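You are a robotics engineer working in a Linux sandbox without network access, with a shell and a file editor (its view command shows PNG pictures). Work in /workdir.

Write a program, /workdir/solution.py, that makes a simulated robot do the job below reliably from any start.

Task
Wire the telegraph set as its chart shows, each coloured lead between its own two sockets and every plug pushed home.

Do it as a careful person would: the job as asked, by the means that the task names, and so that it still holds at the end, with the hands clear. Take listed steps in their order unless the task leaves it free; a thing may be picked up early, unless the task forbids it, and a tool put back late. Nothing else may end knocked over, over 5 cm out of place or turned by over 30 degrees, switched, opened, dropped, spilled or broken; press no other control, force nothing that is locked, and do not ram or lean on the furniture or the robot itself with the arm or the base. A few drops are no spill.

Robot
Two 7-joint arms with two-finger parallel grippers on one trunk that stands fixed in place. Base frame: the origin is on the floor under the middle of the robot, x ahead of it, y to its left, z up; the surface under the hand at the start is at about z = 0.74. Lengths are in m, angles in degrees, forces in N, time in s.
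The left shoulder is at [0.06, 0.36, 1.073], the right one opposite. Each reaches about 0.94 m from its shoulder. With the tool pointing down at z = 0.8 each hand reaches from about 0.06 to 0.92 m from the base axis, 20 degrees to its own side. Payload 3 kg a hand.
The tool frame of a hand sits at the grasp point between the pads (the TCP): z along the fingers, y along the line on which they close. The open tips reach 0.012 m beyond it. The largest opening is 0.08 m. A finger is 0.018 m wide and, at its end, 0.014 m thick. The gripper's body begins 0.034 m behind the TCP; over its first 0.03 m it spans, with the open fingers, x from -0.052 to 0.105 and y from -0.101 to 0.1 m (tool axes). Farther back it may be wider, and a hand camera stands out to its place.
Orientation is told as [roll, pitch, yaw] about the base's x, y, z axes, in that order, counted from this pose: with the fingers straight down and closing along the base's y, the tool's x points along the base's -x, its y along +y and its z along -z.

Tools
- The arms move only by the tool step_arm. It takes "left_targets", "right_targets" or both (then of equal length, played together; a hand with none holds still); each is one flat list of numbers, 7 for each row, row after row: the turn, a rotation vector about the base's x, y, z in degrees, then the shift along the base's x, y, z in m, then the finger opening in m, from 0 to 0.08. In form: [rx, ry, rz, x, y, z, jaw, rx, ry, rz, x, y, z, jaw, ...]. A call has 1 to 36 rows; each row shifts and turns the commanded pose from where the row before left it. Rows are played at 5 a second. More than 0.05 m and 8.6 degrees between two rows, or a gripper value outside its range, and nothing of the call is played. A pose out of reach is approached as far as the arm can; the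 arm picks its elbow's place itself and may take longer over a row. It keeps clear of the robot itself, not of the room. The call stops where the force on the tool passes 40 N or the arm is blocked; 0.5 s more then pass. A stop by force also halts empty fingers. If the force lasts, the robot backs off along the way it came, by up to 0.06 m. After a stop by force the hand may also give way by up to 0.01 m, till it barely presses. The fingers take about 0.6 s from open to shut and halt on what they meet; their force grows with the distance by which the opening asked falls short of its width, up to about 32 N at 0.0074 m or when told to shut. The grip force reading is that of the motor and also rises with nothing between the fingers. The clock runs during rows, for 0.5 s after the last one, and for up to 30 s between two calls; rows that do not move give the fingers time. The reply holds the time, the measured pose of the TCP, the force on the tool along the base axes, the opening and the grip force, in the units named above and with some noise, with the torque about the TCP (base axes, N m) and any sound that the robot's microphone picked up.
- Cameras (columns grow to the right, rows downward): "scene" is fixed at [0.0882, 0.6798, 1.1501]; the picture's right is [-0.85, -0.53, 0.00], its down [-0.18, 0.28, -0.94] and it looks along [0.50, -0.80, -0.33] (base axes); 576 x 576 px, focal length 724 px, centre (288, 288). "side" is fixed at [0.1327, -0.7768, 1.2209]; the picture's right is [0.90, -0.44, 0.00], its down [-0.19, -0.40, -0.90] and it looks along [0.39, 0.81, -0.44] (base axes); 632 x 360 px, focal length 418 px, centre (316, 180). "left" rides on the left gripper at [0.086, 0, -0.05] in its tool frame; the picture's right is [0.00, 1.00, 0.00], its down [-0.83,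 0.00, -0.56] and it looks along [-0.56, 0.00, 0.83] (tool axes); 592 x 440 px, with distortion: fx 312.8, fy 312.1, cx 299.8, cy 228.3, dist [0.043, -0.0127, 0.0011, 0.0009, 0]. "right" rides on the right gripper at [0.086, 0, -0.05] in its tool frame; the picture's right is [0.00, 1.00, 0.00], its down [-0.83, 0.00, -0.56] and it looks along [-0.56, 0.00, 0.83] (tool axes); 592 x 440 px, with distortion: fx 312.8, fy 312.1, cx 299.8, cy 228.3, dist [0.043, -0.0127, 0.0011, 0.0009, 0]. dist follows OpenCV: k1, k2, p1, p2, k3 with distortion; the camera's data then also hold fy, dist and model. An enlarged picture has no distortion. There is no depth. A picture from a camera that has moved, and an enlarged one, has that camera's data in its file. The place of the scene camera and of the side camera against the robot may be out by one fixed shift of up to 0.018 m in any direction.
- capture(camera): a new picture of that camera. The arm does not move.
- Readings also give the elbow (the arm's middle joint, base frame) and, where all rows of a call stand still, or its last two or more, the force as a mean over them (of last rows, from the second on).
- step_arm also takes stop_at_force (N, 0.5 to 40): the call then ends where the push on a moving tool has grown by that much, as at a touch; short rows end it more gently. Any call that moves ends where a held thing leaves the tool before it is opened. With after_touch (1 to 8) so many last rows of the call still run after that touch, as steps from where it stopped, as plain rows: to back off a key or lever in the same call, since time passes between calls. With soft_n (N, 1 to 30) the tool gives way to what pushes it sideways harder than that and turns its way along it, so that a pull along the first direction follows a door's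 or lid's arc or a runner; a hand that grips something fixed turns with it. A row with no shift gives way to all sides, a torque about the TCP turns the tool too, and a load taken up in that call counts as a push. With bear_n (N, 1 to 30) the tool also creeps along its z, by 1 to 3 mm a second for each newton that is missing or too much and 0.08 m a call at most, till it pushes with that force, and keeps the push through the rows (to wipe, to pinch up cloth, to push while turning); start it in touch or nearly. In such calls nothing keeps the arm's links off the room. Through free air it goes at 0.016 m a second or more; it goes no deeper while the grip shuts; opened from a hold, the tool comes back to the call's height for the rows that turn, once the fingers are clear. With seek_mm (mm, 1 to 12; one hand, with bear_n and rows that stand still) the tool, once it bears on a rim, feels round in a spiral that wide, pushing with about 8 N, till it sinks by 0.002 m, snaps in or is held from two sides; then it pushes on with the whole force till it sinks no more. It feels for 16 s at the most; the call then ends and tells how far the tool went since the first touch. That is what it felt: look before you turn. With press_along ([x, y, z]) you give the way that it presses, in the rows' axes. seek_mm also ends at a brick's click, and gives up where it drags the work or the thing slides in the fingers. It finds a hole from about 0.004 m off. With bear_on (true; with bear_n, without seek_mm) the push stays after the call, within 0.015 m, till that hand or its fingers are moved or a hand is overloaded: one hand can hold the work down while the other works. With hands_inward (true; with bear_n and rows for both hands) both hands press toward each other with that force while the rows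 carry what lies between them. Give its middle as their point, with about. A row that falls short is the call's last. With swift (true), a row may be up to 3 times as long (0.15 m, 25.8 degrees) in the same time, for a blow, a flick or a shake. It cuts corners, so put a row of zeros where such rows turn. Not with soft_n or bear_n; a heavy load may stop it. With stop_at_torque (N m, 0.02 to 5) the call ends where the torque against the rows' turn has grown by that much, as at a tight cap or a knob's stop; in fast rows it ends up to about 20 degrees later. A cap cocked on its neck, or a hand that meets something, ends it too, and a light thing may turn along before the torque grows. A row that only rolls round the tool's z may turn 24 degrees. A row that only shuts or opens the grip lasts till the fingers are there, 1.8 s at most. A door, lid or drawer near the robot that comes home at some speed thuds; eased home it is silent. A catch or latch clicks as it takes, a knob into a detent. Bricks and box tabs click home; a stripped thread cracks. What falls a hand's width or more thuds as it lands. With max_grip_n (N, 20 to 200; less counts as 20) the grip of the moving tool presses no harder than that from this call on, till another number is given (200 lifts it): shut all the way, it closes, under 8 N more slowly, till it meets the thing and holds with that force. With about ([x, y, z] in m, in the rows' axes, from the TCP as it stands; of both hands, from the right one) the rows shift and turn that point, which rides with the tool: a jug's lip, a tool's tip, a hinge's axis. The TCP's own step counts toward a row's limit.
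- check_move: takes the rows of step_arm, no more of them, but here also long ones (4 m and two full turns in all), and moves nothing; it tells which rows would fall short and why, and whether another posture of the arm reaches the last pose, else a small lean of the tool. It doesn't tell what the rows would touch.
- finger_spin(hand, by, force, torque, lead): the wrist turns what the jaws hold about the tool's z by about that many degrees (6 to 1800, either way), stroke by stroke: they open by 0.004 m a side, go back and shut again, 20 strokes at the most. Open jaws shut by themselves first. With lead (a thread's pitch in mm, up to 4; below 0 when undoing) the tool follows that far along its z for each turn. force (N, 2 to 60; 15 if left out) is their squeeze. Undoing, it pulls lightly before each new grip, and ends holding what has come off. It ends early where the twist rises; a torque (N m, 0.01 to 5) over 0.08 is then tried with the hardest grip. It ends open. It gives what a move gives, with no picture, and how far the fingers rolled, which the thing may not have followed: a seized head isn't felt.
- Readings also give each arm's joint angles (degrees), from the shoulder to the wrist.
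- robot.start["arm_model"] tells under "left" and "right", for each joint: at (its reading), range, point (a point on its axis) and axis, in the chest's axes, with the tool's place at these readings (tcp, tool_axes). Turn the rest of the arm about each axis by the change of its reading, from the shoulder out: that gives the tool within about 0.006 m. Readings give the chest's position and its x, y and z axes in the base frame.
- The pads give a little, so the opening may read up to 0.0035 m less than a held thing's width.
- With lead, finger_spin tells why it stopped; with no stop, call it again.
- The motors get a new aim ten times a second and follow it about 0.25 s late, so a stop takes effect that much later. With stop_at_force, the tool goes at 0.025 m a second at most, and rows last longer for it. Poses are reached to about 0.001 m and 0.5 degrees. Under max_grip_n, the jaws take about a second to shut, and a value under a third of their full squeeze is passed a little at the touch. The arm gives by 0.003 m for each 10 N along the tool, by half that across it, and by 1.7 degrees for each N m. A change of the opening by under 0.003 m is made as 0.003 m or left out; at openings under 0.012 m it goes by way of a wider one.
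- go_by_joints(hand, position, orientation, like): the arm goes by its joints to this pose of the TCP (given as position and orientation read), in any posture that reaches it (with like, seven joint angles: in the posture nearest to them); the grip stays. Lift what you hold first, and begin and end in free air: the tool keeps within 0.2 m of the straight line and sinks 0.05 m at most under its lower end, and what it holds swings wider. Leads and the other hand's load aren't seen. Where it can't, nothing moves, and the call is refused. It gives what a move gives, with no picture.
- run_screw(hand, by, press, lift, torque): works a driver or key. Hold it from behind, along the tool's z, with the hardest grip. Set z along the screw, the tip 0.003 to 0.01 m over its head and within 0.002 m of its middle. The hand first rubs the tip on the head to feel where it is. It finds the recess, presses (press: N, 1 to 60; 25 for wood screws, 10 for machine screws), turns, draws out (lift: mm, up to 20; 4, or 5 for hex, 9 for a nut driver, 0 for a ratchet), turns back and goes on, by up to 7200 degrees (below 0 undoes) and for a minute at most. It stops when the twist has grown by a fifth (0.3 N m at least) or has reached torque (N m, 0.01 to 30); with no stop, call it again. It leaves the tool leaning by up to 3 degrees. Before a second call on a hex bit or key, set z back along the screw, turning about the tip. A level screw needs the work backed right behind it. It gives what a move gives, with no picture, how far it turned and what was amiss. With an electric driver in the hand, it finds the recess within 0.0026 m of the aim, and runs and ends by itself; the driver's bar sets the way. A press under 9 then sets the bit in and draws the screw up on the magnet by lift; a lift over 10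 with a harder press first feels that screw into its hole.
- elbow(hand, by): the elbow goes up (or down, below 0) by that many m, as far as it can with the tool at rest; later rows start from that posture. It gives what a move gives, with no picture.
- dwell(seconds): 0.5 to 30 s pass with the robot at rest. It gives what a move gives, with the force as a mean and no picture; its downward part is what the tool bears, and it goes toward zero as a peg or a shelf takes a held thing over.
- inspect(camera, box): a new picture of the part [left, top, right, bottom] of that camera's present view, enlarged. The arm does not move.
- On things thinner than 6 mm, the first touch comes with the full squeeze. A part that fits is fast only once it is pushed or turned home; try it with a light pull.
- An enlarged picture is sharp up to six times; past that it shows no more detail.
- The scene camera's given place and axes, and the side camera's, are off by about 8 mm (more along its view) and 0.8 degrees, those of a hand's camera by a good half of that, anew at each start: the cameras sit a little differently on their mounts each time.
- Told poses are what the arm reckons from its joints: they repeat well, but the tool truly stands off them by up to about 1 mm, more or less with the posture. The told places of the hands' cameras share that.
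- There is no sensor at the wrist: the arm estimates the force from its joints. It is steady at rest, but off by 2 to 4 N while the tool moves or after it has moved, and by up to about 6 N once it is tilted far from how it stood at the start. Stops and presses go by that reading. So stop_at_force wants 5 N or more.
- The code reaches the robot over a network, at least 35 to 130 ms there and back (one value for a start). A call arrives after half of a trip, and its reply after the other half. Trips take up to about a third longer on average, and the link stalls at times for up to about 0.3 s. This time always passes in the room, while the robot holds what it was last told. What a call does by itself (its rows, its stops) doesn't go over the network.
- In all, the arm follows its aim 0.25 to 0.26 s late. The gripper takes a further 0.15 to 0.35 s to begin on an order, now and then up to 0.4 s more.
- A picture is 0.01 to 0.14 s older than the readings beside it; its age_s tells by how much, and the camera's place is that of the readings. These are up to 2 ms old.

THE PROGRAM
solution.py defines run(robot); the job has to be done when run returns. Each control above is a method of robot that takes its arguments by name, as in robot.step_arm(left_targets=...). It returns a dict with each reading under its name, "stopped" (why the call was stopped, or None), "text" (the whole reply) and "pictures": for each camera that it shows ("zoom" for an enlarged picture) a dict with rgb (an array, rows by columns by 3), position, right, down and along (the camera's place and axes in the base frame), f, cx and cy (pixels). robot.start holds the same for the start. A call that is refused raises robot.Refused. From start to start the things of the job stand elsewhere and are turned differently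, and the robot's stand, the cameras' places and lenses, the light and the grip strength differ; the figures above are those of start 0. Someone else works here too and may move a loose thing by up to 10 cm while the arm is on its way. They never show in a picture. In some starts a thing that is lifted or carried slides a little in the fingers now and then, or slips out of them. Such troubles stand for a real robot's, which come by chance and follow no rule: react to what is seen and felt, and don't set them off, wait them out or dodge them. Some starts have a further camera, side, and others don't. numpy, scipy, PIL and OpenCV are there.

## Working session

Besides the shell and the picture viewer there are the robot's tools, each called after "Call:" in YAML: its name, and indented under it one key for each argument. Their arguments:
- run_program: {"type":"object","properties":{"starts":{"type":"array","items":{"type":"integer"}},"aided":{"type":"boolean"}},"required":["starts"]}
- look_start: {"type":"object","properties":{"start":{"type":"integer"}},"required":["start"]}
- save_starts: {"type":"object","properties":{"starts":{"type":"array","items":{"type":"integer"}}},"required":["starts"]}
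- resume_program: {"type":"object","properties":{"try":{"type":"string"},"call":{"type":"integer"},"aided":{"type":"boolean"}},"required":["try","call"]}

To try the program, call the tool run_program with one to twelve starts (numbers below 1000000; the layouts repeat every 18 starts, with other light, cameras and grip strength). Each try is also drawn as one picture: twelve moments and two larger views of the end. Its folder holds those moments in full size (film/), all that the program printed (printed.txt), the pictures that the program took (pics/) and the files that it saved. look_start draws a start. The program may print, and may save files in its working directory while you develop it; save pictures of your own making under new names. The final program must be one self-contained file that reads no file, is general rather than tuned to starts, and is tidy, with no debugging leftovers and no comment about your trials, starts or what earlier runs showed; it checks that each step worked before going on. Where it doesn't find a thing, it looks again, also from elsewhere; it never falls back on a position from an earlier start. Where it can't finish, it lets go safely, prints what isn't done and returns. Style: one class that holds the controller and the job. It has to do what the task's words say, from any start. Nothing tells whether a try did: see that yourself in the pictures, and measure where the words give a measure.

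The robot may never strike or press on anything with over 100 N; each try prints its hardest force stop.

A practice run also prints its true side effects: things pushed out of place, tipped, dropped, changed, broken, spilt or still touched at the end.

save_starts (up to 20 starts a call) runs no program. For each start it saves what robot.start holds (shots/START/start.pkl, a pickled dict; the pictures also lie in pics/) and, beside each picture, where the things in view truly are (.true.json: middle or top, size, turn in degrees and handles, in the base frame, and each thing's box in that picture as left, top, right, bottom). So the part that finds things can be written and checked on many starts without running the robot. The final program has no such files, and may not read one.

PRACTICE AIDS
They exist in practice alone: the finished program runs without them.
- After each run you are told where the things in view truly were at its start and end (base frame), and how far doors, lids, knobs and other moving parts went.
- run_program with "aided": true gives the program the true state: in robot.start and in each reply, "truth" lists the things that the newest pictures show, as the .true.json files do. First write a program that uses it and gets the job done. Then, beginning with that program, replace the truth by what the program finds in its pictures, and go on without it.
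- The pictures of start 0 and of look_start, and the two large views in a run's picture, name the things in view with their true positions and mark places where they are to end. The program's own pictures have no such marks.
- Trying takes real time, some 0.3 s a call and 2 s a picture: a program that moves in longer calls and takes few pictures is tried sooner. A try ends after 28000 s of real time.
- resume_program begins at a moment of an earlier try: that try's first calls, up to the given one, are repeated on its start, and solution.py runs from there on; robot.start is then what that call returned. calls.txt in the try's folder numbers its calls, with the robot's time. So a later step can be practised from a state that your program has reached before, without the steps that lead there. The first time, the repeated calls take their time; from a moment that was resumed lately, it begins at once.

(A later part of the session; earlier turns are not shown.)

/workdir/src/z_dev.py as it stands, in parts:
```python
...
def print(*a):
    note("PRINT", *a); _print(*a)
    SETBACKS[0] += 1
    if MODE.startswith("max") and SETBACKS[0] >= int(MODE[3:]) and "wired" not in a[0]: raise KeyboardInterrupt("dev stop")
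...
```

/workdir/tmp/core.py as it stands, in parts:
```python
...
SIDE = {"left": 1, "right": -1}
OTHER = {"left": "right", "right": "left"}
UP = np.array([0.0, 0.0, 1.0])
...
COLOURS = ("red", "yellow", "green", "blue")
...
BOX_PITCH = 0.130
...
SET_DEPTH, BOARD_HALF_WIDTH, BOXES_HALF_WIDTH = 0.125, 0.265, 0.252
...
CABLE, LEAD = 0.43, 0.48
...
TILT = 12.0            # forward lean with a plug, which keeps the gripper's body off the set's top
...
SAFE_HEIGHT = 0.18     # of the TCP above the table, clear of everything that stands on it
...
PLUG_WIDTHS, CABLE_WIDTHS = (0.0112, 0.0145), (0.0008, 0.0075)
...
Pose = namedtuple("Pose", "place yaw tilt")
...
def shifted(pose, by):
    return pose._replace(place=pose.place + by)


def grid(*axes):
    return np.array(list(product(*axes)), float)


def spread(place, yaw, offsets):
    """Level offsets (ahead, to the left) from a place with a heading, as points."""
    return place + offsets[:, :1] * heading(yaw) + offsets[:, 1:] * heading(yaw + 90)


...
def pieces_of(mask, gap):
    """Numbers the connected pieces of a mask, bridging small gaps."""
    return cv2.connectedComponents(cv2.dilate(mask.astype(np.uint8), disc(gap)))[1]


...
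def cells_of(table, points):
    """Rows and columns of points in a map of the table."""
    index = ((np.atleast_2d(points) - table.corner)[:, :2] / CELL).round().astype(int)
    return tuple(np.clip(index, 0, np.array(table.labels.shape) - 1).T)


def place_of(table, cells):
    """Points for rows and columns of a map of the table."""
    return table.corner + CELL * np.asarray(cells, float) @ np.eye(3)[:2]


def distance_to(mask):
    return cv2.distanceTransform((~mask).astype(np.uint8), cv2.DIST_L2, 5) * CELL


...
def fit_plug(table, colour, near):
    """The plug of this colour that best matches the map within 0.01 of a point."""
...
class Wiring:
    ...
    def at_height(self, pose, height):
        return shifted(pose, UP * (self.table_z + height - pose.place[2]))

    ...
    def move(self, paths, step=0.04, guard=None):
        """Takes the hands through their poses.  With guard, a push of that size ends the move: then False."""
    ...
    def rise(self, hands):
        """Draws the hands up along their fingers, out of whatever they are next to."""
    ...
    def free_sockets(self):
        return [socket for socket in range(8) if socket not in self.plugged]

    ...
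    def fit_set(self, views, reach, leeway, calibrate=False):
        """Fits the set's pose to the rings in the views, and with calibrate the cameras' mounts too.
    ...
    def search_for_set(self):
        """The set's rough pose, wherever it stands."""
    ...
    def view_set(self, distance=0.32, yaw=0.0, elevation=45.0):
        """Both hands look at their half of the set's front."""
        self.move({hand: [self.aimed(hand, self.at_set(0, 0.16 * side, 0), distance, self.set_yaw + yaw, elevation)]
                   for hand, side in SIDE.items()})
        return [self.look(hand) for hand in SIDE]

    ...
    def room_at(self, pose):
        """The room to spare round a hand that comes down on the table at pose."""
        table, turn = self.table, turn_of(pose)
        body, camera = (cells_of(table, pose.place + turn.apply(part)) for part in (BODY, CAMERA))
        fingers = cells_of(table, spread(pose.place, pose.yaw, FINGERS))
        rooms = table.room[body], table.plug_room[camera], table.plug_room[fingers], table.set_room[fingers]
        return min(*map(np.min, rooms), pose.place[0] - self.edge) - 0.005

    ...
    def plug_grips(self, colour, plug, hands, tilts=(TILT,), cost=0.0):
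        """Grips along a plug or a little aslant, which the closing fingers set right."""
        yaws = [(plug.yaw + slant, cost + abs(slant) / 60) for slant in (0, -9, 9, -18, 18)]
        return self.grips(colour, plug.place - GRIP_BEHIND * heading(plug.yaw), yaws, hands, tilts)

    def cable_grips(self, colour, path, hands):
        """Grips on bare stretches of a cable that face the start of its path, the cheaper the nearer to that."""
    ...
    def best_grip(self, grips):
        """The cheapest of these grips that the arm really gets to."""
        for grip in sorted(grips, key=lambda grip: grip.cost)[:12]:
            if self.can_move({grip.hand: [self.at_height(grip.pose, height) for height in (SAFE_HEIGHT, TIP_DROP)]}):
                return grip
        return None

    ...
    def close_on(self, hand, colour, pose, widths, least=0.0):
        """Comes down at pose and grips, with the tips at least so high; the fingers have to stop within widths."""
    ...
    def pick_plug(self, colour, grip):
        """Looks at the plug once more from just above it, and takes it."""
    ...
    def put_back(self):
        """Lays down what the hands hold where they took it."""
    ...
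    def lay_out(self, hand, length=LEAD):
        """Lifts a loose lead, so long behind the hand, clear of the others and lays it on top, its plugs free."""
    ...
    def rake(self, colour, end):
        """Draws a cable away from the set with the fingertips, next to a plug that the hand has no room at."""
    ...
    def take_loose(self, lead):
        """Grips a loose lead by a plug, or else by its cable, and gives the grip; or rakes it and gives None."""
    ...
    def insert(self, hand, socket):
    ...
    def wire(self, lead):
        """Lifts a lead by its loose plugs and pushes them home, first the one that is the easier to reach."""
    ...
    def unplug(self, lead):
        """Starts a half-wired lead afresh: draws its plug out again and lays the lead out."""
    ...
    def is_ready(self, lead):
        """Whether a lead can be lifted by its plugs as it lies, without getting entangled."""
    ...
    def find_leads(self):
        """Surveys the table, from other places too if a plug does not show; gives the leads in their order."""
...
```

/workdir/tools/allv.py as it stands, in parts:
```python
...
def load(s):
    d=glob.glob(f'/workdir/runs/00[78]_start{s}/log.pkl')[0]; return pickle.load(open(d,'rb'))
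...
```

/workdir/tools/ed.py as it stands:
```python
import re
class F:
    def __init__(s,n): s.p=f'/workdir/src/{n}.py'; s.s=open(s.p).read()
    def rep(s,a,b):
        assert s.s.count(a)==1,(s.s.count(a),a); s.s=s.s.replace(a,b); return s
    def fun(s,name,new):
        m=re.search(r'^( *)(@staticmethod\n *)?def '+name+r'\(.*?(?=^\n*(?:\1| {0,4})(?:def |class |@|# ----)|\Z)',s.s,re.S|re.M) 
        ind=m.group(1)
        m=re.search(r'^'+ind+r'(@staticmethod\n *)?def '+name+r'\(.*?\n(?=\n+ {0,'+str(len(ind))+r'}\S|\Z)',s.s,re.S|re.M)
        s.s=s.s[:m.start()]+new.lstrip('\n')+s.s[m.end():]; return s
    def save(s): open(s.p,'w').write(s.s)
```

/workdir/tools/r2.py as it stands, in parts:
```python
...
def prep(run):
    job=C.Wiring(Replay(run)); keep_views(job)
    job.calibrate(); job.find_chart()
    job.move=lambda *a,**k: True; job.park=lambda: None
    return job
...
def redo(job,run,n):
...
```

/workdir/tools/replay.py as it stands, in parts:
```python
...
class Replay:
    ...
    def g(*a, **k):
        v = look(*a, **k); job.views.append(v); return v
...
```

View /workdir/tmp/m.png

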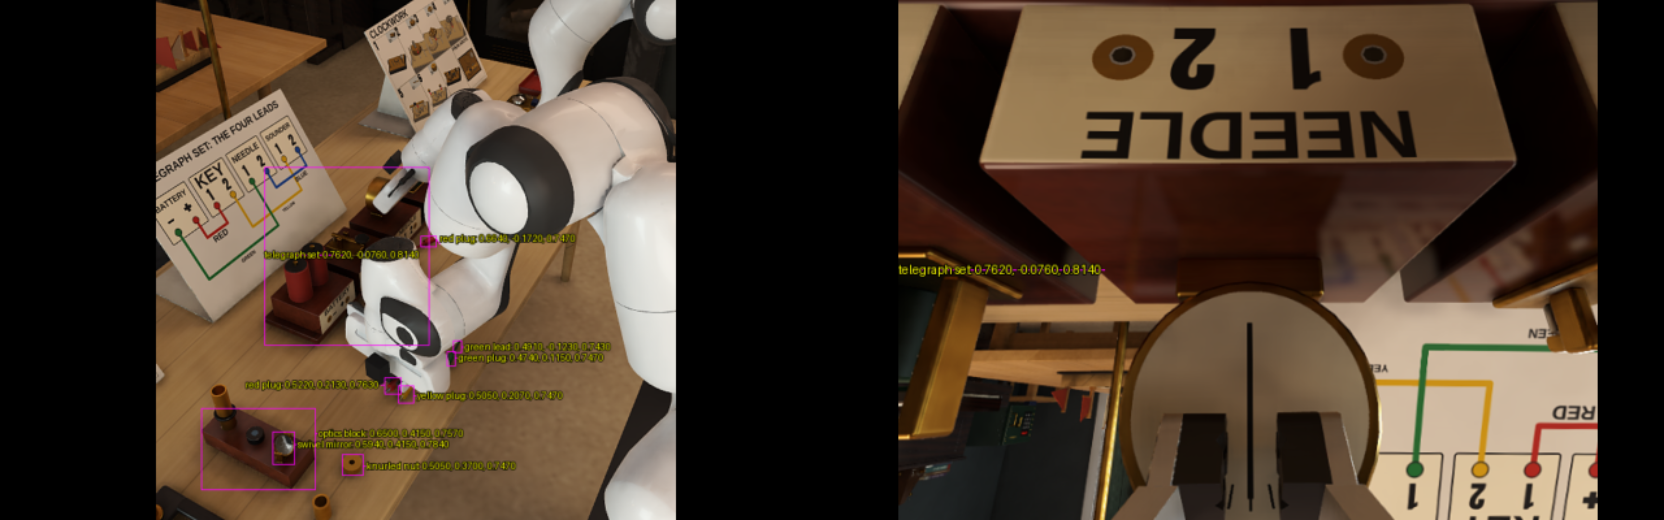

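```bash
cd /workdir && cat > tmp/e.py <<'E'
import sys; sys.path.insert(0,'tools')
from ed import F
a=F('a_head')
a.rep("""SET_DEPTH, BOARD_HALF_WIDTH, BOXES_HALF_WIDTH = 0.125, 0.265, 0.252
""","""SET_DEPTH, BOARD_HALF_WIDTH, BOXES_HALF_WIDTH = 0.125, 0.265, 0.252
DIAL = np.array([0.047, -BOX_PITCH / 2, 0.09])      # a point high on the face of the needle's dial
""")
a.save()
b=F('b_table')
b.fun('find_plugs','''
def find_plugs(table, colour):
    """Loose plugs of a colour, the best matches first.  Each has a cable on it, or the set right behind it."""
    own = (table.labels == colour) & ~table.on_plugged
    filled = cv2.GaussianBlur(own.astype(np.float32), (0, 0), 5)
    tops = (filled > 0.5) & (filled >= cv2.dilate(filled, np.ones((21, 21), np.uint8)))
    pieces = pieces_of(table.labels >= 0, 5)
    thin = own & (filled < 0.45)
    barrel = grid(np.arange(-0.01, 0.011, 0.002), np.arange(-0.004, 0.005, 0.002))
    behind = grid(np.arange(-0.055, -0.02, 0.005), [-0.01, 0.0, 0.01])
    plugs = []
    for cell in cv2.connectedComponentsWithStats(tops.astype(np.uint8))[3][1:, ::-1]:
        plug = fit_plug(table, colour, place_of(table, cell))
        strength = np.median(table.scores[..., colour][cells_of(table, spread(plug.place, plug.yaw, barrel))])
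        cable = place_of(table, np.argwhere(thin & (pieces == pieces[cells_of(table, plug.place)])))
        has_cable = (np.linalg.norm(cable - plug.place, axis=1) > 0.05).sum() > 15
        at_set = plug.match > 0.8 and table.on_set[cells_of(table, spread(plug.place, plug.yaw, behind))].any()
        is_new = all(np.linalg.norm(plug.place - other.place) > 0.011 for other in plugs)
        if plug.match > 0.68 and strength > 0.52 and is_new and (has_cable or at_set):
            plugs.append(plug)
    return sorted(plugs, key=lambda plug: -plug.match)
''')
b.save()
c=F('c_class')
c.rep("light=layers[..., 4], on_plugged=layers[..., 6] > 0.5)","light=layers[..., 4], on_set=layers[..., 5] > 0.5, on_plugged=layers[..., 6] > 0.5)")
c.fun('check_set','''
    def check_set(self):
        """Measures the set's pose anew, searching for the set first if it is no longer where it was."""
        for reach, leeway in ((0.008, [0.005, 0.005, 0.002, 1.0, 0.3]), (0.022, [0.015, 0.015, 0.001, 1.5, 0.1])):
            set_pose, rings = self.fit_set(self.view_set(), reach, leeway)
            if len(set().union(*rings)) > 0.6 * len(self.free_sockets()):
                self.set_pose = set_pose
                return
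            found = self.search_for_set()
            if np.linalg.norm(found[:3] - self.set_pose[:3]) > 0.012 or abs(found[3] - self.set_yaw) > 2.5:
                self.set_pose = found
''')
c.rep("""            end.under_set = np.flatnonzero(table.set_room[cells_of(table, end.path)] < 0.002)
""","""            end.under_set = np.flatnonzero(table.set_room[cells_of(table, end.path)] < margin)
""")
c.rep("""        ends.sort(key=lambda end: -end.path[0, 1])
""","""        ends.sort(key=lambda end: -end.path[0, 1])
        margin = 0.012 if self.catches[colour] else 0.002
""")
c.fun('brace','''
    def tip_set(self, hand):
        """Pushes on the highest part of the set till its front edge has lifted a little off the table."""
        pose = Pose(self.at_set(*DIAL) - 0.04 * self.inward, self.set_yaw, 35.0)
        self.opening[hand] = 0.012
        self.move({hand: [self.at_height(shifted(pose, -0.04 * self.inward), SAFE_HEIGHT), pose]})
        if self.move({hand: [shifted(pose, 0.04 * self.inward)]}, step=0.002, guard=6):
            raise RuntimeError("the set is not where it seemed to be")
        self.move({hand: [shifted(self.pose(hand), 0.017 * self.inward + 0.007 * UP)]}, step=0.002, guard=30)
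''')
c.fun('peel','''
    def draw_from_under_set(self, hand):
        """Draws a held lead out to the front, low over the table, while the other hand tips the set off it."""
        other, start = OTHER[hand], self.at_height(self.pose(hand), 0.035)
        way = max((start.place - self.set_pose[:3]) @ self.inward + 0.11, 0.05)
        try:
            self.tip_set(other)
            self.move({hand: [start, shifted(start, -way * self.inward)]}, guard=12)
            self.picked_at[hand] = self.pose(hand)
        finally:
            self.move({other: [shifted(self.pose(other), -0.025 * self.inward)]}, step=0.002)
            self.rise([other])
''')
c.fun('relay','''
    def relay(self, lead):
        """Takes a loose lead out from among the others and lays it out anew."""
        grip = self.take_loose(lead)
        if grip:
            if lead.trapped:
                self.draw_from_under_set(grip.hand)
            ahead = min(np.linalg.norm(end.path[0] - grip.pose.place) for end in lead.ends)
            self.lay_out(grip.hand, max(LEAD - ahead, LEAD / 2))
''')
c.save()
z=F('z_dev'); z.s=z.s.replace("lay_out peel brace","lay_out draw_from_under_set tip_set").replace('"peel"','"tip_set"'); z.save()
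E
python3 tmp/e.py && python3 tools/build.py full && cat tools/replay.py | head -60 && python3 - <<'E'
import sys; sys.path.insert(0,'/workdir/tools')
import r2, numpy as np
for run in ('021_start25','021_start46'):
    job=r2.prep(run); leads,_,_=r2.redo(job,run,30)
    for l in leads: print(l.colour,l.trapped,[(e.plug and (e.plug.place.round(3),round(e.plug.yaw),round(e.plug.match,2)), e.grip and (e.grip.hand,round(e.grip.pose.yaw)),len(e.under_set)) for e in l.ends])
    l=leads[0]
    print([(round(g.cost,2),round(g.pose.yaw),g.pose.tilt,round(job.room_at(g.pose),3)) for g in job.plug_grips(0,l.ends[0].plug,['left'],(12.,0.))])
E
```

```text
import sys, pickle, cv2, numpy as np, types, os
np.set_printoptions(precision=4, suppress=True, linewidth=200)
def core():
    m = types.ModuleType("core")
    src = "".join(open(f"/workdir/src/{n}.py").read() for n in ("a_head", "b_table", "c_class"))
    open("/workdir/tmp/core.py", "w").write(src)
    exec(compile(src, "/workdir/tmp/core.py", "exec"), m.__dict__)
    return m
C = core()
def unpack(reply):
    out = dict(reply)
    if reply.get("pictures"):
        out["pictures"] = {k: {**p, "rgb": cv2.imdecode(p["rgb"], 1)} for k, p in reply["pictures"].items()}
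    return out
class End(BaseException): pass
class Replay:
    class Refused(Exception): pass
    def __init__(self, run):
        self.log = pickle.load(open(f"/workdir/runs/{run}/log.pkl", "rb")); self.i = 0
        self.start = unpack(self.log[0][2])
    def __getattr__(self, name):
        def call(**k):
            if name == "check_move":
                for n, kk, r in self.log:
                    if n == name and kk.keys() == k.keys() and all(len(kk[a]) == len(k[a]) and np.allclose(kk[a], k[a], atol=1e-3) for a in k): return r
                return {"text": "every row is in reach"}
            while True:
                self.i += 1
                if self.i >= len(self.log): raise End()
                if self.log[self.i][0] == name: return unpack(self.log[self.i][2])
        return call
BGR = np.array([[40, 40, 255], [0, 220, 255], [40, 200, 40], [255, 90, 30], [70, 70, 70]], np.uint8)
def flip(im): return np.ascontiguousarray(im[::-1, ::-1])
def draw_table(job, leads=(), views=None):
    t = job.table
    im = BGR[t.labels].copy()
    im[(t.labels < 0) & ~t.open] = (20, 20, 20)
    if hasattr(t, "room"):
        im[(t.room == 0) & (t.labels < 0) & t.open] = (160, 0, 160)
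        im[(t.set_room == 0) & (t.labels < 0)] = (60, 20, 60)
        im[max(0,int((job.edge - t.corner[0]) / C.CELL))] = 255
    def px(p): return tuple(int(v) for v in ((np.asarray(p) - t.corner)[:2] / C.CELL)[::-1])
    for lead in leads:
        for end in lead.ends:
            for p in end.path[::2]: cv2.circle(im, px(p), 1, (255, 255, 255), -1)
            if end.plug:
                cv2.circle(im, px(end.plug.place), 16, (255, 255, 255), 1)
                cv2.line(im, px(end.plug.place), px(end.plug.place + 0.04 * C.heading(end.plug.yaw)), (255, 255, 255), 1)
            if end.grip:
                for p in C.spread(end.grip.pose.place, end.grip.pose.yaw, C.FINGERS): im[px(p)[::-1]] = (255, 255, 0)
    return flip(im)
def top_rgb(job, view, corner=None, shape=None):
    t = job.table
    corner = t.corner if corner is None else corner; shape = shape or t.labels.shape
    return flip(C.rectify(view, view.rgb, corner, [0, C.CELL, 0], [C.CELL, 0, 0], shape[::-1])[..., ::-1])
def keep_views(job):
    job.views = []
    look = job.look
    def g(*a, **k):
        v = look(*a, **k); job.views.append(v); return v
0 True [((array([0.619, 0.222, 0.747]), 82, np.float64(0.97)), None, 9), ((array([ 0.566, -0.246,  0.747]), -97, np.float64(0.98)), None, 9)]
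1 False [((array([0.454, 0.181, 0.747]), 94, np.float64(0.96)), ('left', 94), 0), ((array([ 0.474, -0.29 ,  0.747]), -90, np.float64(0.93)), ('right', -90), 0)]
2 False [((array([0.395, 0.211, 0.747]), 92, np.float64(0.99)), ('left', 92), 0), ((array([ 0.408, -0.26 ,  0.747]), -89, np.float64(0.98)), ('right', -89), 0)]
3 False [((array([0.539, 0.064, 0.747]), 80, np.float64(0.98)), None, 0), ((array([ 0.462, -0.402,  0.747]), -99, np.float64(0.96)), ('right', -99), 0)]
[]
0 True [((array([0.758, 0.31 , 0.747]), 78, np.float64(0.94)), ('left', 69), 45), ((array([ 0.667, -0.153,  0.747]), -100, np.float64(0.97)), None, 45)]
1 False [((array([0.506, 0.206, 0.747]), 94, np.float64(0.97)), ('left', 94), 0), ((array([ 0.528, -0.265,  0.747]), -89, np.float64(0.96)), ('right', -89), 0)]
2 False [((array([0.474, 0.114, 0.747]), 94, np.float64(0.98)), ('left', 94), 0), ((array([ 0.507, -0.358,  0.747]), -87, np.float64(0.96)), ('right', -87), 0)]
3 False [((array([0.583, 0.114, 0.747]), 90, np.float64(0.97)), ('left', 90), 0), ((array([ 0.588, -0.359,  0.747]), -89, np.float64(0.95)), ('right', -89), 0)]
[(np.float64(0.06), 78, 0.0, np.float32(0.006)), (np.float64(0.09), 69, 12.0, np.float32(0.001)), (np.float64(0.21), 69, 0.0, np.float32(0.006)), (np.float64(0.09), 87, 12.0, np.float32(0.0)), (np.float64(0.21), 87, 0.0, np.float32(0.007)), (np.float64(0.24), 60, 12.0, np.float32(0.006)), (np.float64(0.36), 60, 0.0, np.float32(0.006)), (np.float64(0.36), 96, 0.0, np.float32(0.003))]
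```

```bash
cd /workdir && cat > tmp/e.py <<'E'
import sys; sys.path.insert(0,'tools')
from ed import F
c=F('c_class')
c.fun('pick_cable','''
    def pick(self, colour, grip, widths):
        self.move({grip.hand: [self.at_height(grip.pose, SAFE_HEIGHT)]})
        self.close_on(grip.hand, colour, grip.pose, widths)
''')
c.fun('draw_from_under_set','''
    def free_from_set(self, lead):
        """Draws a lead out from under the set, low over the table, while the other hand tips the set off it."""
        colour, grips = lead.colour, []
        for end, hand in zip(lead.ends, SIDE):
            grips += self.cable_grips(colour, end.path[:2 * end.under_set[0]], [hand])
            for turn in (0, 180) if end.plug else ():
                plug = end.plug._replace(yaw=end.plug.yaw + turn)
                grips += self.plug_grips(colour, plug, [hand], (TILT, 0.0), end.under_set[0] / 100 - 1)
        grip = self.best_grip(grips)
        if not grip:
            return self.relay(lead)
        hand, other = grip.hand, OTHER[grip.hand]
        self.pick(colour, grip, (CABLE_WIDTHS[0], PLUG_WIDTHS[1]))
        start = self.at_height(self.pose(hand), 0.035)
        way = max((start.place - self.set_pose[:3]) @ self.inward + 0.125, 0.05)
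        try:
            self.tip_set(other)
            self.move({hand: [start, shifted(start, -way * self.inward)]}, guard=12)
            self.picked_at[hand] = self.pose(hand)
        finally:
            self.move({other: [shifted(self.pose(other), -0.025 * self.inward)]}, step=0.002)
            self.rise([other])
        self.put_back()
        self.catches[colour] = 0
''')
c.fun('take_loose','''
    def take_loose(self, lead):
        """Grips a loose lead by a plug, or else by its cable, and gives the grip; or rakes it and gives None."""
        colour = lead.colour
        grip = self.best_grip(grip for end in lead.ends if end.plug
                              for grip in self.plug_grips(colour, end.plug, SIDE, (TILT, 0.0), 1.5 * end.in_loop))
        if grip:
            self.pick_plug(colour, grip)
            return grip
        gaps = distance_to(self.table.bulky & (self.table.labels != colour))
        ends = sorted(lead.ends, key=lambda end: -gaps[cells_of(self.table, end.path[0] - 0.06 * self.inward)][0])
        if any(self.rake(colour, end) for end in ends if end.cramped):
            return None
        grip = self.best_grip(grip for end in lead.ends for grip in self.cable_grips(colour, end.path, SIDE))
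        if grip:
            self.pick(colour, grip, CABLE_WIDTHS)
        elif not any(self.rake(colour, end) for end in ends):
            raise RuntimeError(f"the {COLOURS[colour]} lead cannot be gripped anywhere")
        return grip
''')
c.fun('relay','''
    def relay(self, lead):
        """Takes a loose lead out from among the others and lays it out anew."""
        grip = self.take_loose(lead)
        if grip:
            ahead = min(np.linalg.norm(end.path[0] - grip.pose.place) for end in lead.ends)
            self.lay_out(grip.hand, max(LEAD - ahead, LEAD / 2))
''')
c.fun('next_lead','''
    def next_lead(self):
        """Takes one step on one lead."""
        lead = self.find_leads()[0]
        if self.is_ready(lead):
            return self.wire(lead)
        self.rearranged[lead.colour] += 1
        if lead.half_wired:
            return self.unplug(lead)
        return self.free_from_set(lead) if lead.trapped else self.relay(lead)
''')
c.save()
z=F('z_dev'); z.s=z.s.replace("draw_from_under_set","free_from_set").replace("pick_plug pick_cable","pick_plug pick").replace('"pick_cable"','"pick"'); z.save()
E
python3 tmp/e.py && python3 tools/build.py full && python3 - <<'E'
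import sys; sys.path.insert(0,'/workdir/tools')
import r2, numpy as np
for run in ('021_start25','021_start46'):
    job=r2.prep(run); leads,_,_=r2.redo(job,run,30)
    l=leads[0]
    def pick(c,g,w): print(g, job.room_at(g.pose)); raise KeyError
    job.pick=pick
    try: job.free_from_set(l)
    except KeyError: pass
E
```

```text
Grip(cost=np.float64(-0.9353324354834267), hand='left', pose=Pose(place=array([0.6198, 0.2267, 0.7472]), yaw=np.float64(-97.78138240521503), tilt=12.0)) 0.018000003
Grip(cost=np.float64(-0.691073592165804), hand='left', pose=Pose(place=array([0.7574, 0.3054, 0.7472]), yaw=np.float64(77.80865817699362), tilt=0.0)) 0.006000001
```

Call:
run_program:
  starts: [43,64,18,22]
  aided: true

```text
start 43: the program ran to its end; ended at 684 s after 415 calls; force stops 0; side effects: none; picture: runs/027_start43/film.png
truly, at the start (base frame, m): red lead middle [0.593, -0.013, 0.743]; red plug middle [0.62, 0.223, 0.748], turned -6.0 degrees; red plug middle [0.565, -0.249, 0.747], turned 173.0 degrees; yellow lead middle [0.462, -0.055, 0.743]; yellow plug middle [0.455, 0.183, 0.747], turned 2.0 degrees; yellow plug middle [0.473, -0.292, 0.747], turned -178.0 degrees; blue lead middle [0.501, -0.17, 0.743]; blue plug middle [0.54, 0.065, 0.747], turned -10.0 degrees; blue plug middle [0.46, -0.404, 0.747], turned 170.0 degrees; green lead middle [0.402, -0.025, 0.743]; green plug middle [0.396, 0.213, 0.747], turned 1.0 degrees; green plug middle [0.406, -0.263, 0.747], turned -179.0 degrees; telegraph set middle [0.693, -0.089, 0.814], turned -85.0 degrees; new wheel middle [0.58, -0.535, 0.772], turned -90.0 degrees; swivel mirror middle [0.544, 0.415, 0.784], turned -75.0 degrees; knurled nut middle [0.455, 0.37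, 0.747], turned -90.0 degrees
truly, at the end (base frame, m): red lead middle [0.485, 0.018, 0.752]; red plug middle [0.61, -0.003, 0.774], turned -84.0 degrees; red plug middle [0.603, 0.069, 0.774], turned -85.0 degrees; yellow lead middle [0.511, -0.184, 0.754]; yellow plug middle [0.615, -0.06, 0.774], turned -85.0 degrees; yellow plug middle [0.635, -0.262, 0.774], turned -84.0 degrees; blue lead middle [0.514, -0.274, 0.754]; blue plug middle [0.64, -0.319, 0.774], turned -84.0 degrees; blue plug middle [0.628, -0.19, 0.774], turned -85.0 degrees; green lead middle [0.5, -0.015, 0.756]; green plug middle [0.598, 0.127, 0.774], turned -84.0 degrees; green plug middle [0.622, -0.132, 0.774], turned -85.0 degrees; swivel mirror middle [0.544, 0.415, 0.784], turned -75.0 degrees; brass column middle [0.45, 0.455, 0.757], turned -90.0 degrees; knurled nut middle [0.455, 0.37, 0.747], turned -90.0 degrees; black eyepiece middle [0.6, 0.415, 0.77], turned -90.0 degrees
all four leads are wired as the chart shows, and every plug is home
steps: pick tip_set relay wire wire wire relay wire

start 64: the program ran to its end; ended at 664 s after 403 calls; force stops 0; side effects: none; picture: runs/027_start64/film.png
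truly, at the start (base frame, m): red lead middle [0.713, 0.076, 0.743]; red plug middle [0.759, 0.31, 0.747], turned -11.0 degrees; red plug middle [0.666, -0.157, 0.747], turned 170.0 degrees; yellow lead middle [0.515, -0.031, 0.743]; yellow plug middle [0.505, 0.207, 0.747], turned 3.0 degrees; yellow plug middle [0.527, -0.268, 0.747], turned -177.0 degrees; blue lead middle [0.586, -0.123, 0.743]; blue plug middle [0.582, 0.115, 0.747], turned 0.0 degrees; blue plug middle [0.586, -0.361, 0.747], turned -180.0 degrees; green lead middle [0.491, -0.122, 0.743]; green plug middle [0.474, 0.115, 0.747], turned 4.0 degrees; green plug middle [0.506, -0.36, 0.747], turned -176.0 degrees; swivel mirror middle [0.594, 0.415, 0.784], turned -75.0 degrees; knurled nut middle [0.505, 0.37, 0.747], turned -90.0 degrees; black eyepiece middle [0.65, 0.415, 0.77], turned -90.0 degrees; lens tube middle [0.705, 0.415, 0.8], turned -90.0 degrees
truly, at the end (base frame, m): red lead middle [0.565, 0.055, 0.754]; red plug middle [0.687, 0.018, 0.774], turned -90.0 degrees; red plug middle [0.687, 0.09, 0.774], turned -90.0 degrees; yellow lead middle [0.572, -0.152, 0.753]; yellow plug middle [0.687, -0.04, 0.774], turned -90.0 degrees; yellow plug middle [0.688, -0.242, 0.774], turned -90.0 degrees; blue lead middle [0.566, -0.244, 0.754]; blue plug middle [0.688, -0.3, 0.774], turned -90.0 degrees; blue plug middle [0.688, -0.17, 0.774], turned -90.0 degrees; green lead middle [0.576, 0.022, 0.756]; green plug middle [0.686, 0.148, 0.774], turned -90.0 degrees; green plug middle [0.687, -0.112, 0.774], turned -90.0 degrees; brass column middle [0.5, 0.455, 0.757], turned -90.0 degrees; knurled nut middle [0.505, 0.37, 0.747], turned -90.0 degrees; swivel mirror middle [0.594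, 0.415, 0.784], turned -75.0 degrees; black eyepiece middle [0.65, 0.415, 0.77], turned -90.0 degrees
all four leads are wired as the chart shows, and every plug is home
steps: pick tip_set relay wire wire wire relay wire

start 18: the program ran to its end; ended at 704 s after 426 calls; force stops 0; side effects: none; picture: runs/027_start18/film.png
truly, at the start (base frame, m): red lead middle [0.432, -0.025, 0.743]; red plug middle [0.473, 0.209, 0.747], turned -9.0 degrees; red plug middle [0.392, -0.259, 0.747], turned 170.0 degrees; yellow lead middle [0.352, -0.131, 0.743]; yellow plug middle [0.338, 0.106, 0.747], turned 4.0 degrees; yellow plug middle [0.37, -0.369, 0.747], turned -176.0 degrees; blue lead middle [0.469, -0.145, 0.743]; blue plug middle [0.434, 0.085, 0.75], turned 22.0 degrees; blue plug middle [0.465, -0.382, 0.747], turned -179.0 degrees; green lead middle [0.419, 0.045, 0.743]; green plug middle [0.458, 0.278, 0.747], turned -3.0 degrees; green plug middle [0.334, -0.174, 0.747], turned 147.0 degrees; new wheel middle [0.48, -0.535, 0.772], turned -90.0 degrees; telegraph set middle [0.616, -0.11, 0.813], turned -83.0 degrees; wheel stand middle [0.52, -0.535, 0.756], turned -90.0 degrees; lens tube middle [0.555, 0.415, 0.8], turned -90.0 degrees
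truly, at the end (base frame, m): red lead middle [0.403, 0.006, 0.754]; red plug middle [0.531, -0.026, 0.774], turned -83.0 degrees; red plug middle [0.522, 0.046, 0.774], turned -83.0 degrees; yellow lead middle [0.435, -0.203, 0.755]; yellow plug middle [0.538, -0.083, 0.774], turned -83.0 degrees; yellow plug middle [0.563, -0.284, 0.774], turned -83.0 degrees; blue lead middle [0.447, -0.264, 0.754]; blue plug middle [0.57, -0.342, 0.774], turned -83.0 degrees; blue plug middle [0.554, -0.212, 0.774], turned 114.0 degrees; green lead middle [0.423, -0.041, 0.753]; green plug middle [0.515, 0.103, 0.774], turned -83.0 degrees; green plug middle [0.547, -0.155, 0.774], turned -83.0 degrees; swivel mirror middle [0.444, 0.415, 0.784], turned -75.0 degrees; black eyepiece middle [0.5, 0.415, 0.77], turned -90.0 degrees; lens tube middle [0.555, 0.415, 0.8], turned -90.0 degrees; optics block middle [0.5, 0.415, 0.757], turned -90.0 degrees
setback: the plug sits badly in the fingers
setback: there is no place to lay the lead down
setback: the blue plug does not lie as it seemed to
all four leads are wired as the chart shows, and every plug is home
steps: relay wire put_plug_down wire wire wire wire relay wire

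start 22: the program ran to its end; ended at 734 s after 419 calls; force stops 0; side effects: none; picture: runs/027_start22/film.png
truly, at the start (base frame, m): red lead middle [0.585, 0.032, 0.743]; red plug middle [0.571, 0.269, 0.747], turned 5.0 degrees; red plug middle [0.625, -0.202, 0.747], turned -162.0 degrees; yellow lead middle [0.597, -0.209, 0.743]; yellow plug middle [0.636, 0.025, 0.747], turned -11.0 degrees; yellow plug middle [0.569, -0.446, 0.747], turned 174.0 degrees; blue lead middle [0.548, -0.119, 0.744]; blue plug middle [0.505, 0.114, 0.747], turned 8.0 degrees; blue plug middle [0.631, -0.337, 0.747], turned -140.0 degrees; green lead middle [0.422, -0.042, 0.743]; green plug middle [0.424, 0.196, 0.747], turned -1.0 degrees; green plug middle [0.418, -0.28, 0.747], turned 179.0 degrees; new wheel middle [0.58, -0.535, 0.772], turned -90.0 degrees; swivel mirror middle [0.544, 0.415, 0.784], turned -75.0 degrees; lens tube middle [0.655, 0.415, 0.8], turned -90.0 degrees; knurled nut middle [0.455, 0.37, 0.747], turned -90.0 degrees
truly, at the end (base frame, m): red lead middle [0.564, 0.058, 0.752]; red plug middle [0.688, 0.018, 0.774], turned -89.0 degrees; red plug middle [0.686, 0.09, 0.774], turned -89.0 degrees; yellow lead middle [0.574, -0.149, 0.755]; yellow plug middle [0.695, -0.242, 0.774], turned -89.0 degrees; yellow plug middle [0.69, -0.04, 0.774], turned -89.0 degrees; blue lead middle [0.57, -0.239, 0.755]; blue plug middle [0.693, -0.17, 0.774], turned -89.0 degrees; blue plug middle [0.696, -0.3, 0.774], turned -88.0 degrees; green lead middle [0.579, 0.021, 0.755]; green plug middle [0.686, 0.148, 0.774], turned -89.0 degrees; green plug middle [0.692, -0.112, 0.774], turned -89.0 degrees; swivel mirror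 middle [0.544, 0.415, 0.784], turned -75.0 degrees; brass column middle [0.45, 0.455, 0.757], turned -90.0 degrees; knurled nut middle [0.455, 0.37, 0.747], turned -90.0 degrees; black eyepiece middle [0.6, 0.415, 0.77], turned -90.0 degrees
setback: the plug sits badly in the fingers
all four leads are wired as the chart shows, and every plug is home
steps: relay wire wire wire relay wire put_plug_down wire push_again
```

```bash
cd /workdir; tools/tr.sh 027_start18 | cut -c1-330
```

```text
#31 < survey (<red cov[(3)] [[0.472 0.208] 81 l 1.03] [[0.392 -0.258] -100 r -0.05]>, <yellow cov[(2)] [[0.338 0.104] 95 l -0.02] [[0.37 -0.365] -87 r -0.07]>, <green cov[(3)] [[0.458 0.278] 86 l -0.05] [[0.337 -0.17] -124 r 1.34]>, <blue [[0.436 0.084] 112 NOGRIP] [[0.466 -0.378] -88 r -0.07]>)
#31 > relay (<blue 
#47 < course ([0.4337 -0.365 1.2596], -88.1, 12.4) ([0.383 0.1547 0.7796], 96, 12.4) cost [0.29, 0.36, 0.36] 544
#67 < survey (<red cov[(3)] [[0.472 0.208] 82 l 1.03] [[0.392 -0.258] -101 r -0.05]>, <yellow cov[(2)] [[0.338 0.104] 95 l -0.02] [[0.37 -0.365] -87 r -0.07]>, <green cov[(3)] [[0.458 0.278] 86 l -0.05] [[0.338 -0.17] -124 r 1.36]>, <blue [[0.378 0.158] 94 l -0.03] [[0.45 -0.308] -81 r -0.06]>)
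#67 > wire (<blue 
#91 > insert (right, 7)
#111 > insert (left, 5)
#115 PRINT setback: the plug sits badly in the fingers
#116 > put_plug_down (left)
#117 PRINT setback: there is no place to lay the lead down
#134 < survey (<red [[0.472 0.208] 81 l 1.03] [[0.394 -0.256] -100 r -0.05]>, <yellow cov[(2)] [[0.336 0.104] 95 l -0.02] [[0.368 -0.368] -87 r -0.07]>, <green [[0.458 0.278] 86 l -0.05] [[0.337 -0.171] -123 r 1.37]>, <blue [[0.42 -0.347] 131 m0.75 L135 r -0.07]>)
#134 > wire (<blue 
#143 PRINT setback: the blue plug does not lie as it seemed to
#151 < survey (<red [[0.472 0.208] 81 l 1.04] [[0.394 -0.256] -101 r -0.05]>, <yellow cov[(2)] [[0.336 0.104] 96 l -0.02] [[0.368 -0.365] -88 r -0.07]>, <green [[0.458 0.278] 86 l -0.05] [[0.337 -0.171] -124 r 1.34]>, <blue [[0.426 -0.354] -41 m0.81 L140 r 0.93]>)
#151 > wire (<blue 
#167 > insert (right, 5)
#194 < survey (<red [[0.472 0.208] 81 l 1.04] [[0.394 -0.256] -100 NOGRIP loop]>, <yellow cov[(2)] [[0.336 0.104] 95 l -0.02] [[0.368 -0.366] -88 r -0.07]>, <green [[0.458 0.278] 86 l -0.05] [[0.337 -0.171] -124 r 1.35]>)
#194 > wire (<green 
#215 > insert (right, 4)
#234 > insert (left, 0)
#265 < survey (<red [[0.472 0.208] 81 l -0.04] [[0.392 -0.258] -100 NOGRIP loop]>, <yellow [[0.338 0.106] 95 l -0.02] [[0.368 -0.365] -87 r -0.07]>)
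#265 > wire (<yellow 
#284 > insert (right, 6)
#304 > insert (left, 3)
#333 < survey (<red [[0.472 0.208] 82 l -0.04] [[0.396 -0.244] -98 m0.80 NOGRIP loop]>)
#333 > relay (<red 
#343 < course ([0.3795 0.2745 1.2596], 82, 12.3) ([0.3231 -0.2439 0.7796], -96, 12.3) cost [0.4, 0.44, 0.45] 439
#362 < survey (<red [[0.366 0.224] 81 l -0.04] [[0.322 -0.243] -96 r -0.05]>)
#362 > wire (<red 
#380 > insert (left, 1)
#401 > insert (right, 2)
#420 > check_plugs ()
#423 < plug_gaps {0:-0.0009969 1:-0.0006319 2:-0.0004902 3:6.326e-05 4:-0.0001682 5:7.458e-05 6:0.0003871 7:0.0001962} 0.3s
#423 < check_plugs {} 0.3s
#426 PRINT all four leads are wired as the chart shows, and every plug is home
```

```bash
cd /workdir && tools/tr.sh 027_start22 250 | cut -c1-330; for r in 027_start43 027_start64 027_start18 027_start22 021_start19 021_start20; do echo $r; grep "fit_held" runs/$r/trace.txt | sed 's/< fit_held_plug//; s/ [0-9.]*s$//' | tr '\n' ' ' | sed 's/  */ /g'; echo; done
```

```text
#272 < survey (<yellow [[0.633 0.024] 80 m0.85 NOGRIP loop] [[0.565 -0.445] -97 m0.89 r -0.09]>)
#272 > relay (<yellow 
#282 < course ([0.4387 -0.26 1.259], -90, 11.9) ([0.4875 0.2595 0.779], 84, 11.9) cost [0.2, 0.21, 0.21] 869
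#302 < survey (<yellow [[0.486 0.262] 84 l -0.05] [[0.439 -0.205] -97 r -0.04]>)
#302 > wire (<yellow 
#320 > insert (right, 6)
#339 > insert (left, 3)
#343 PRINT setback: the plug sits badly in the fingers
#344 > put_plug_down (left)
#345 < course ([0.5717 0.052 0.799], 100, 12) ([0.5717 0.052 0.799], 100, 12) cost [1.34, 2.07, 2.4] 144
#363 < survey (<yellow [[0.567 0.062] 70 m0.86 L455 l -0.01 loop]>)
#363 > wire (<yellow 
#373 > insert (left, 3)
#392 > check_plugs ()
#395 < plug_gaps {0:-0.0004096 1:-0.0002524 2:0.007456 3:-0.000473 4:-0.0005085 5:-0.0006044 6:-0.0006192 7:-0.0008246} 0.3s
#395 < check_plugs {2:0.007824} 0.3s
#395 > push_again (2, 0.007824)
#414 > check_plugs ()
#417 < plug_gaps {0:-0.0006672 1:-0.0002131 2:-0.0003584 3:-0.0003445 4:6.516e-05 5:-0.0003106 6:9.619e-06 7:5.392e-05} 0.4s
#417 < check_plugs {} 0.4s
#419 PRINT all four leads are wired as the chart shows, and every plug is home
027_start43
 ([ 0.0157 -0.0005 -0.0112], -21.58, 1.118) ([ 0.0128 -0.0006 -0.0068], -13.03, 1.135) ([ 0.0126 -0.0007 -0.0101], -17.64, 1.123) ([ 0.0125 -0.0007 -0.011 ], -12.07, 1.046) ([ 0.0153 -0.0005 -0.011 ], -11.79, 1.071) ([ 0.0144 -0.0006 -0.0144], -11.43, 1.132) ([ 0.0155 -0.0005 -0.0111], -12.07, 1.119) ([ 0.0131 -0.0006 -0.0113], -12.37, 1.084) ([ 0.0151 -0.0005 -0.0111], -20.88, 1.122) 
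027_start64
 ([ 0.0156 -0.0003 -0.0117], -11.96, 1.131) ([ 0.0132 -0.0003 -0.0151], -13.15, 1.122) ([ 0.0151 -0.0002 -0.016 ], -11.67, 1.151) ([ 0.0149 -0.0003 -0.0115], -12.49, 1.151) ([ 0.015 -0.0004 -0.0116], -11.82, 1.076) ([ 0.0134 -0.0003 -0.0121], -12.3, 1.108) ([ 0.0131 -0.0003 -0.0121], -12.12, 1.124) ([ 0.0151 -0.0004 -0.0118], -18.76, 1.089) 
027_start18
 ([ 0.0134 0.0003 -0.0114], -12.26, 1.067) ([ 0.0093 0.0002 -0.0096], -20.7, 1.068) ([ 0.014 0.0003 -0.0142], -13.8, 1.088) ([ 0.0149 0.0004 -0.0147], -13.27, 1.062) ([ 0.0133 0.0003 -0.0119], -11.85, 1.052) ([ 0.0135 0.0003 -0.0115], -11.98, 1.111) ([ 0.0138 0.0002 -0.0111], -12.48, 1.113) ([ 0.014 0.0003 -0.0115], -11.74, 1.082) ([ 0.0124 0.0003 -0.0109], -19.13, 1.128) 
027_start22
 ([ 0.0149 0.0001 -0.0119], -11.56, 1.106) ([ 0.0114 -0.0001 -0.0155], -27.91, 1.132) ([ 0.0132 -0.0001 -0.0127], -12.47, 1.118) ([ 0.0141 0. -0.0116], -11.19, 1.101) ([ 0.014 0. -0.0115], -12.31, 1.102) ([ 0.0144 -0.0002 -0.0121], -11.53, 1.088) ([ 0.0136 -0.0001 -0.0118], -11.87, 1.147) ([ 0.0108 0.0001 -0.017 ], -33.29, 1.128) ([ 0.0135 0.0001 -0.0114], -23.33, 1.171) 
021_start19
 ([ 0.0104 -0.0003 -0.0109], -23.54, 1.147) ([ 0.0132 0.0002 -0.0209], -34.41, 1.104) ([ 0.0133 -0.0003 -0.0117], -11.77, 1.157) ([ 0.0135 -0.0004 -0.0118], -11.4, 1.122) ([ 0.0123 0.0001 -0.0096], -13.73, 1.119) ([ 0.0157 0.0001 -0.0114], -11.4, 1.114) ([ 0.0143 -0.0002 -0.0122], -11.13, 1.105) ([ 0.0163 0.0001 -0.0112], -11.61, 1.136) ([ 0.0114 -0.0003 -0.0112], -18.2, 1.117) 
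021_start20
 ([ 0.0127 -0.0005 -0.0124], -12.04, 1.137) ([ 0.0137 0.0001 -0.0116], -18.49, 1.155) ([ 0.0124 -0.0005 -0.0122], -11.42, 1.107) ([ 0.0148 0.0003 -0.0127], -10.91, 1.096) ([ 0.0143 0.0001 -0.0123], -12.03, 1.115) ([ 0.0104 -0.0006 -0.012 ], -28.84, 1.155) ([ 0.0152 0.0002 -0.0125], -11.69, 1.1) ([ 0.0139 -0.0005 -0.0127], -11.2, 1.096) 
```

```bash
cd /workdir && grep -n "insert" runs/027_start22/trace.txt | head -3; awk '/> insert \(.*, 2\)/{f=1} f{print; n++} n>34{exit}' runs/027_start22/trace.txt | cut -c1-200; python3 - <<'E'
import pickle
for run in ('027_start18','027_start22'):
    log=pickle.load(open(f'/workdir/runs/{run}/log.pkl','rb')); last={}
    for i,(n,k,r) in enumerate(log):
        for t in r.get('truth',[]):
            if 'plug' in t['name'] and t['centre'][2]<0.76 and t['tilt']<87:
                key=(t['name'],tuple(round(c,2) for c in t['centre'][:2]))
                if key not in last: last[key]=1; print(run,i,t['name'],t['centre'],t['tilt'],t['foot_top_z'])
E
```

```text
100:> insert (left, 1)
122:> insert (right, 2)
182:> insert (right, 7)
> insert (right, 2)
      #108 t189.8  l [0.3598, 0.6008, 1.0184] [-0.2, -0.1, 0.4] F[0.6, 0.5, -0.4] o0.0256 r [0.6289, -0.0135, 0.8434] [0.0, -12.1, 1.1] F[0.4, 0.5, 1.5] o0.0126 
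      #109 capture {'camera': 'right'}
< fit_set ([ 0.7003 -0.077   0.7729  1.1962  0.0057], ((0, 2, 3, 4, 5))) 0.0s
< aim_at [0.6984 0.017  0.7729] 0.1s
      #110 inspect {'camera': 'right', 'box': [197, 296, 386, 438]}
< fit_held_plug ([ 0.0114 -0.0001 -0.0155], -27.91, 1.132) 0.6s
      #111 t195.3 {'stop_at_force': 10} r [0.6632, 0.0163, 0.7823] [0.0, -26.0, 1.4] F[-0.1, 1.7, -0.8] o0.0126 
      #112 t196.1 {'stop_at_force': 10} r [0.6631, 0.0165, 0.7822] [0.0, -26.0, 1.0] F[-0.4, 0.7, -0.5] o0.0126 
      #113 t199.2 {'stop_at_force': 9} r [0.669, 0.0167, 0.782] [-0.1, -25.8, 1.0] F[0.5, 2.7, -0.7] o0.0126 stopped in row 11 (right hand): the force on the tool changed by as much as was asked; the 
      #114 t209.8 {'bear_n': 8, 'seek_mm': 5} r [0.6742, 0.0174, 0.7764] [0.0, -26.0, 0.9] F[1.3, 1.3, -1.7] o0.0126 stopped in row 2 (right hand): it sank and bears again, or is held from two sides; 
      #115 t210.8  r [0.6742, 0.0174, 0.7765] [0.0, -25.9, 1.0] F[-4.5, -0.3, -0.2] o0.0126 
      #116 t211.8  r [0.6742, 0.0174, 0.7765] [0.0, -25.9, 0.9] F[-7.1, -1.0, 0.3] o0.0126 
      #117 t212.8  r [0.6748, 0.0177, 0.7766] [0.0, -25.8, 0.9] F[-12.0, -0.9, 1.1] o0.0126 
      #118 t213.8  r [0.6748, 0.0177, 0.7766] [0.0, -25.7, 0.9] F[-16.4, -2.4, 2.0] o0.0126 
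      #119 t214.9  r [0.6748, 0.0178, 0.7767] [-0.1, -25.7, 0.9] F[-18.9, -3.0, 2.3] o0.0126 
      #120 t215.9  r [0.6749, 0.0178, 0.7767] [-0.1, -25.6, 0.9] F[-25.8, -7.1, 4.5] o0.0126 
      #121 t216.9  r [0.6749, 0.0178, 0.7767] [-0.2, -25.6, 0.9] F[-28.3, -7.6, 4.5] o0.0126 
      #122 t217.9  r [0.6749, 0.0178, 0.7767] [-0.2, -25.5, 0.9] F[-31.0, -8.4, 4.9] o0.0126 
      #123 t219.0  r [0.6749, 0.0178, 0.7767] [0.0, -25.6, 0.8] F[-7.1, 0.5, 0.2] o0.0126 
< push_home False 0.1s
      #124 t220.7 {'stop_at_force': 13} r [0.6749, 0.0177, 0.7767] [0.1, -25.9, 0.9] F[1.0, 2.7, -1.6] o0.0126 stopped in row 5 (right hand): the force on the tool changed by as much as was asked; the
      #125 t222.1  r [0.6749, 0.0177, 0.7767] [0.0, -25.9, 0.9] F[0.3, 2.0, -1.3] o0.0256 
      #126 t223.9  r [0.6525, 0.0166, 0.9136] [0.1, -25.9, 0.9] F[0.8, -0.2, 0.0] o0.0256 
      #127 t224.9  l [0.36, 0.6009, 1.0185] [-0.2, -0.1, 0.4] F[-0.8, 0.0, -1.3] o0.0256 r [0.6508, 0.0169, 0.9186] [0.0, -25.9, 0.9] F[1.6, 1.6, -1.4] o0.0256 
== step at 127
> check_set ()
      #128 t229.2  l [0.5658, 0.0817, 0.9655] [0.1, -10.7, 1.3] F[-1.1, 0.6, 0.1] o0.0256 r [0.5726, -0.24, 0.9669] [-0.2, -10.9, 1.3] F[1.2, 0.4, -0.6] o0.0256 
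      #129 capture {'camera': 'left'}
      #130 capture {'camera': 'right'}
< fit_set ([ 0.7008 -0.0761  0.7734  1.2012  0.0612], ((0, 3, 4, 5), (3, 4, 5, 6, 7))) 0.0s
      #131 t231.8  l [0.5695, 0.1688, 1.0396] [0.2, 18.1, 0.0] F[-0.4, 1.8, -2.1] o0.0011 r [0.5695, -0.2486, 1.0386] [0.0, 18.3, -0.1] F[0.5, 1.1, 1.0] o0.0011 
      #132 capture {'camera': 'left'}
      #133 capture {'camera': 'right'}
      #134 t234.9  l [0.419, 0.4, 0.9983] [-0.2, 0.1, 0.0] F[-1.2, 0.3, -1.6] o0.0263 r [0.4199, -0.3995, 0.999] [0.3, 0.1, -0.1] F[1.5, 0.5, 1.3] o0.0263 
027_start18 57 blue plug [0.378, 0.159, 0.748] 82 [0.736, 0.761]
027_start18 120 blue plug [0.434, -0.358, 0.755] 82 [0.742, 0.767]
027_start18 353 red plug [0.322, -0.247, 0.748] 83 [0.738, 0.758]
027_start22 55 red plug [0.499, -0.265, 0.748] 83 [0.737, 0.759]
027_start22 79 red plug [0.5, -0.264, 0.748] 83 [0.738, 0.759]
027_start22 292 yellow plug [0.488, 0.264, 0.748] 83 [0.737, 0.759]
027_start22 349 yellow plug [0.571, 0.056, 0.754] 83 [0.743, 0.764]
027_start22 352 yellow plug [0.572, 0.065, 0.749] 77 [0.737, 0.762]
```

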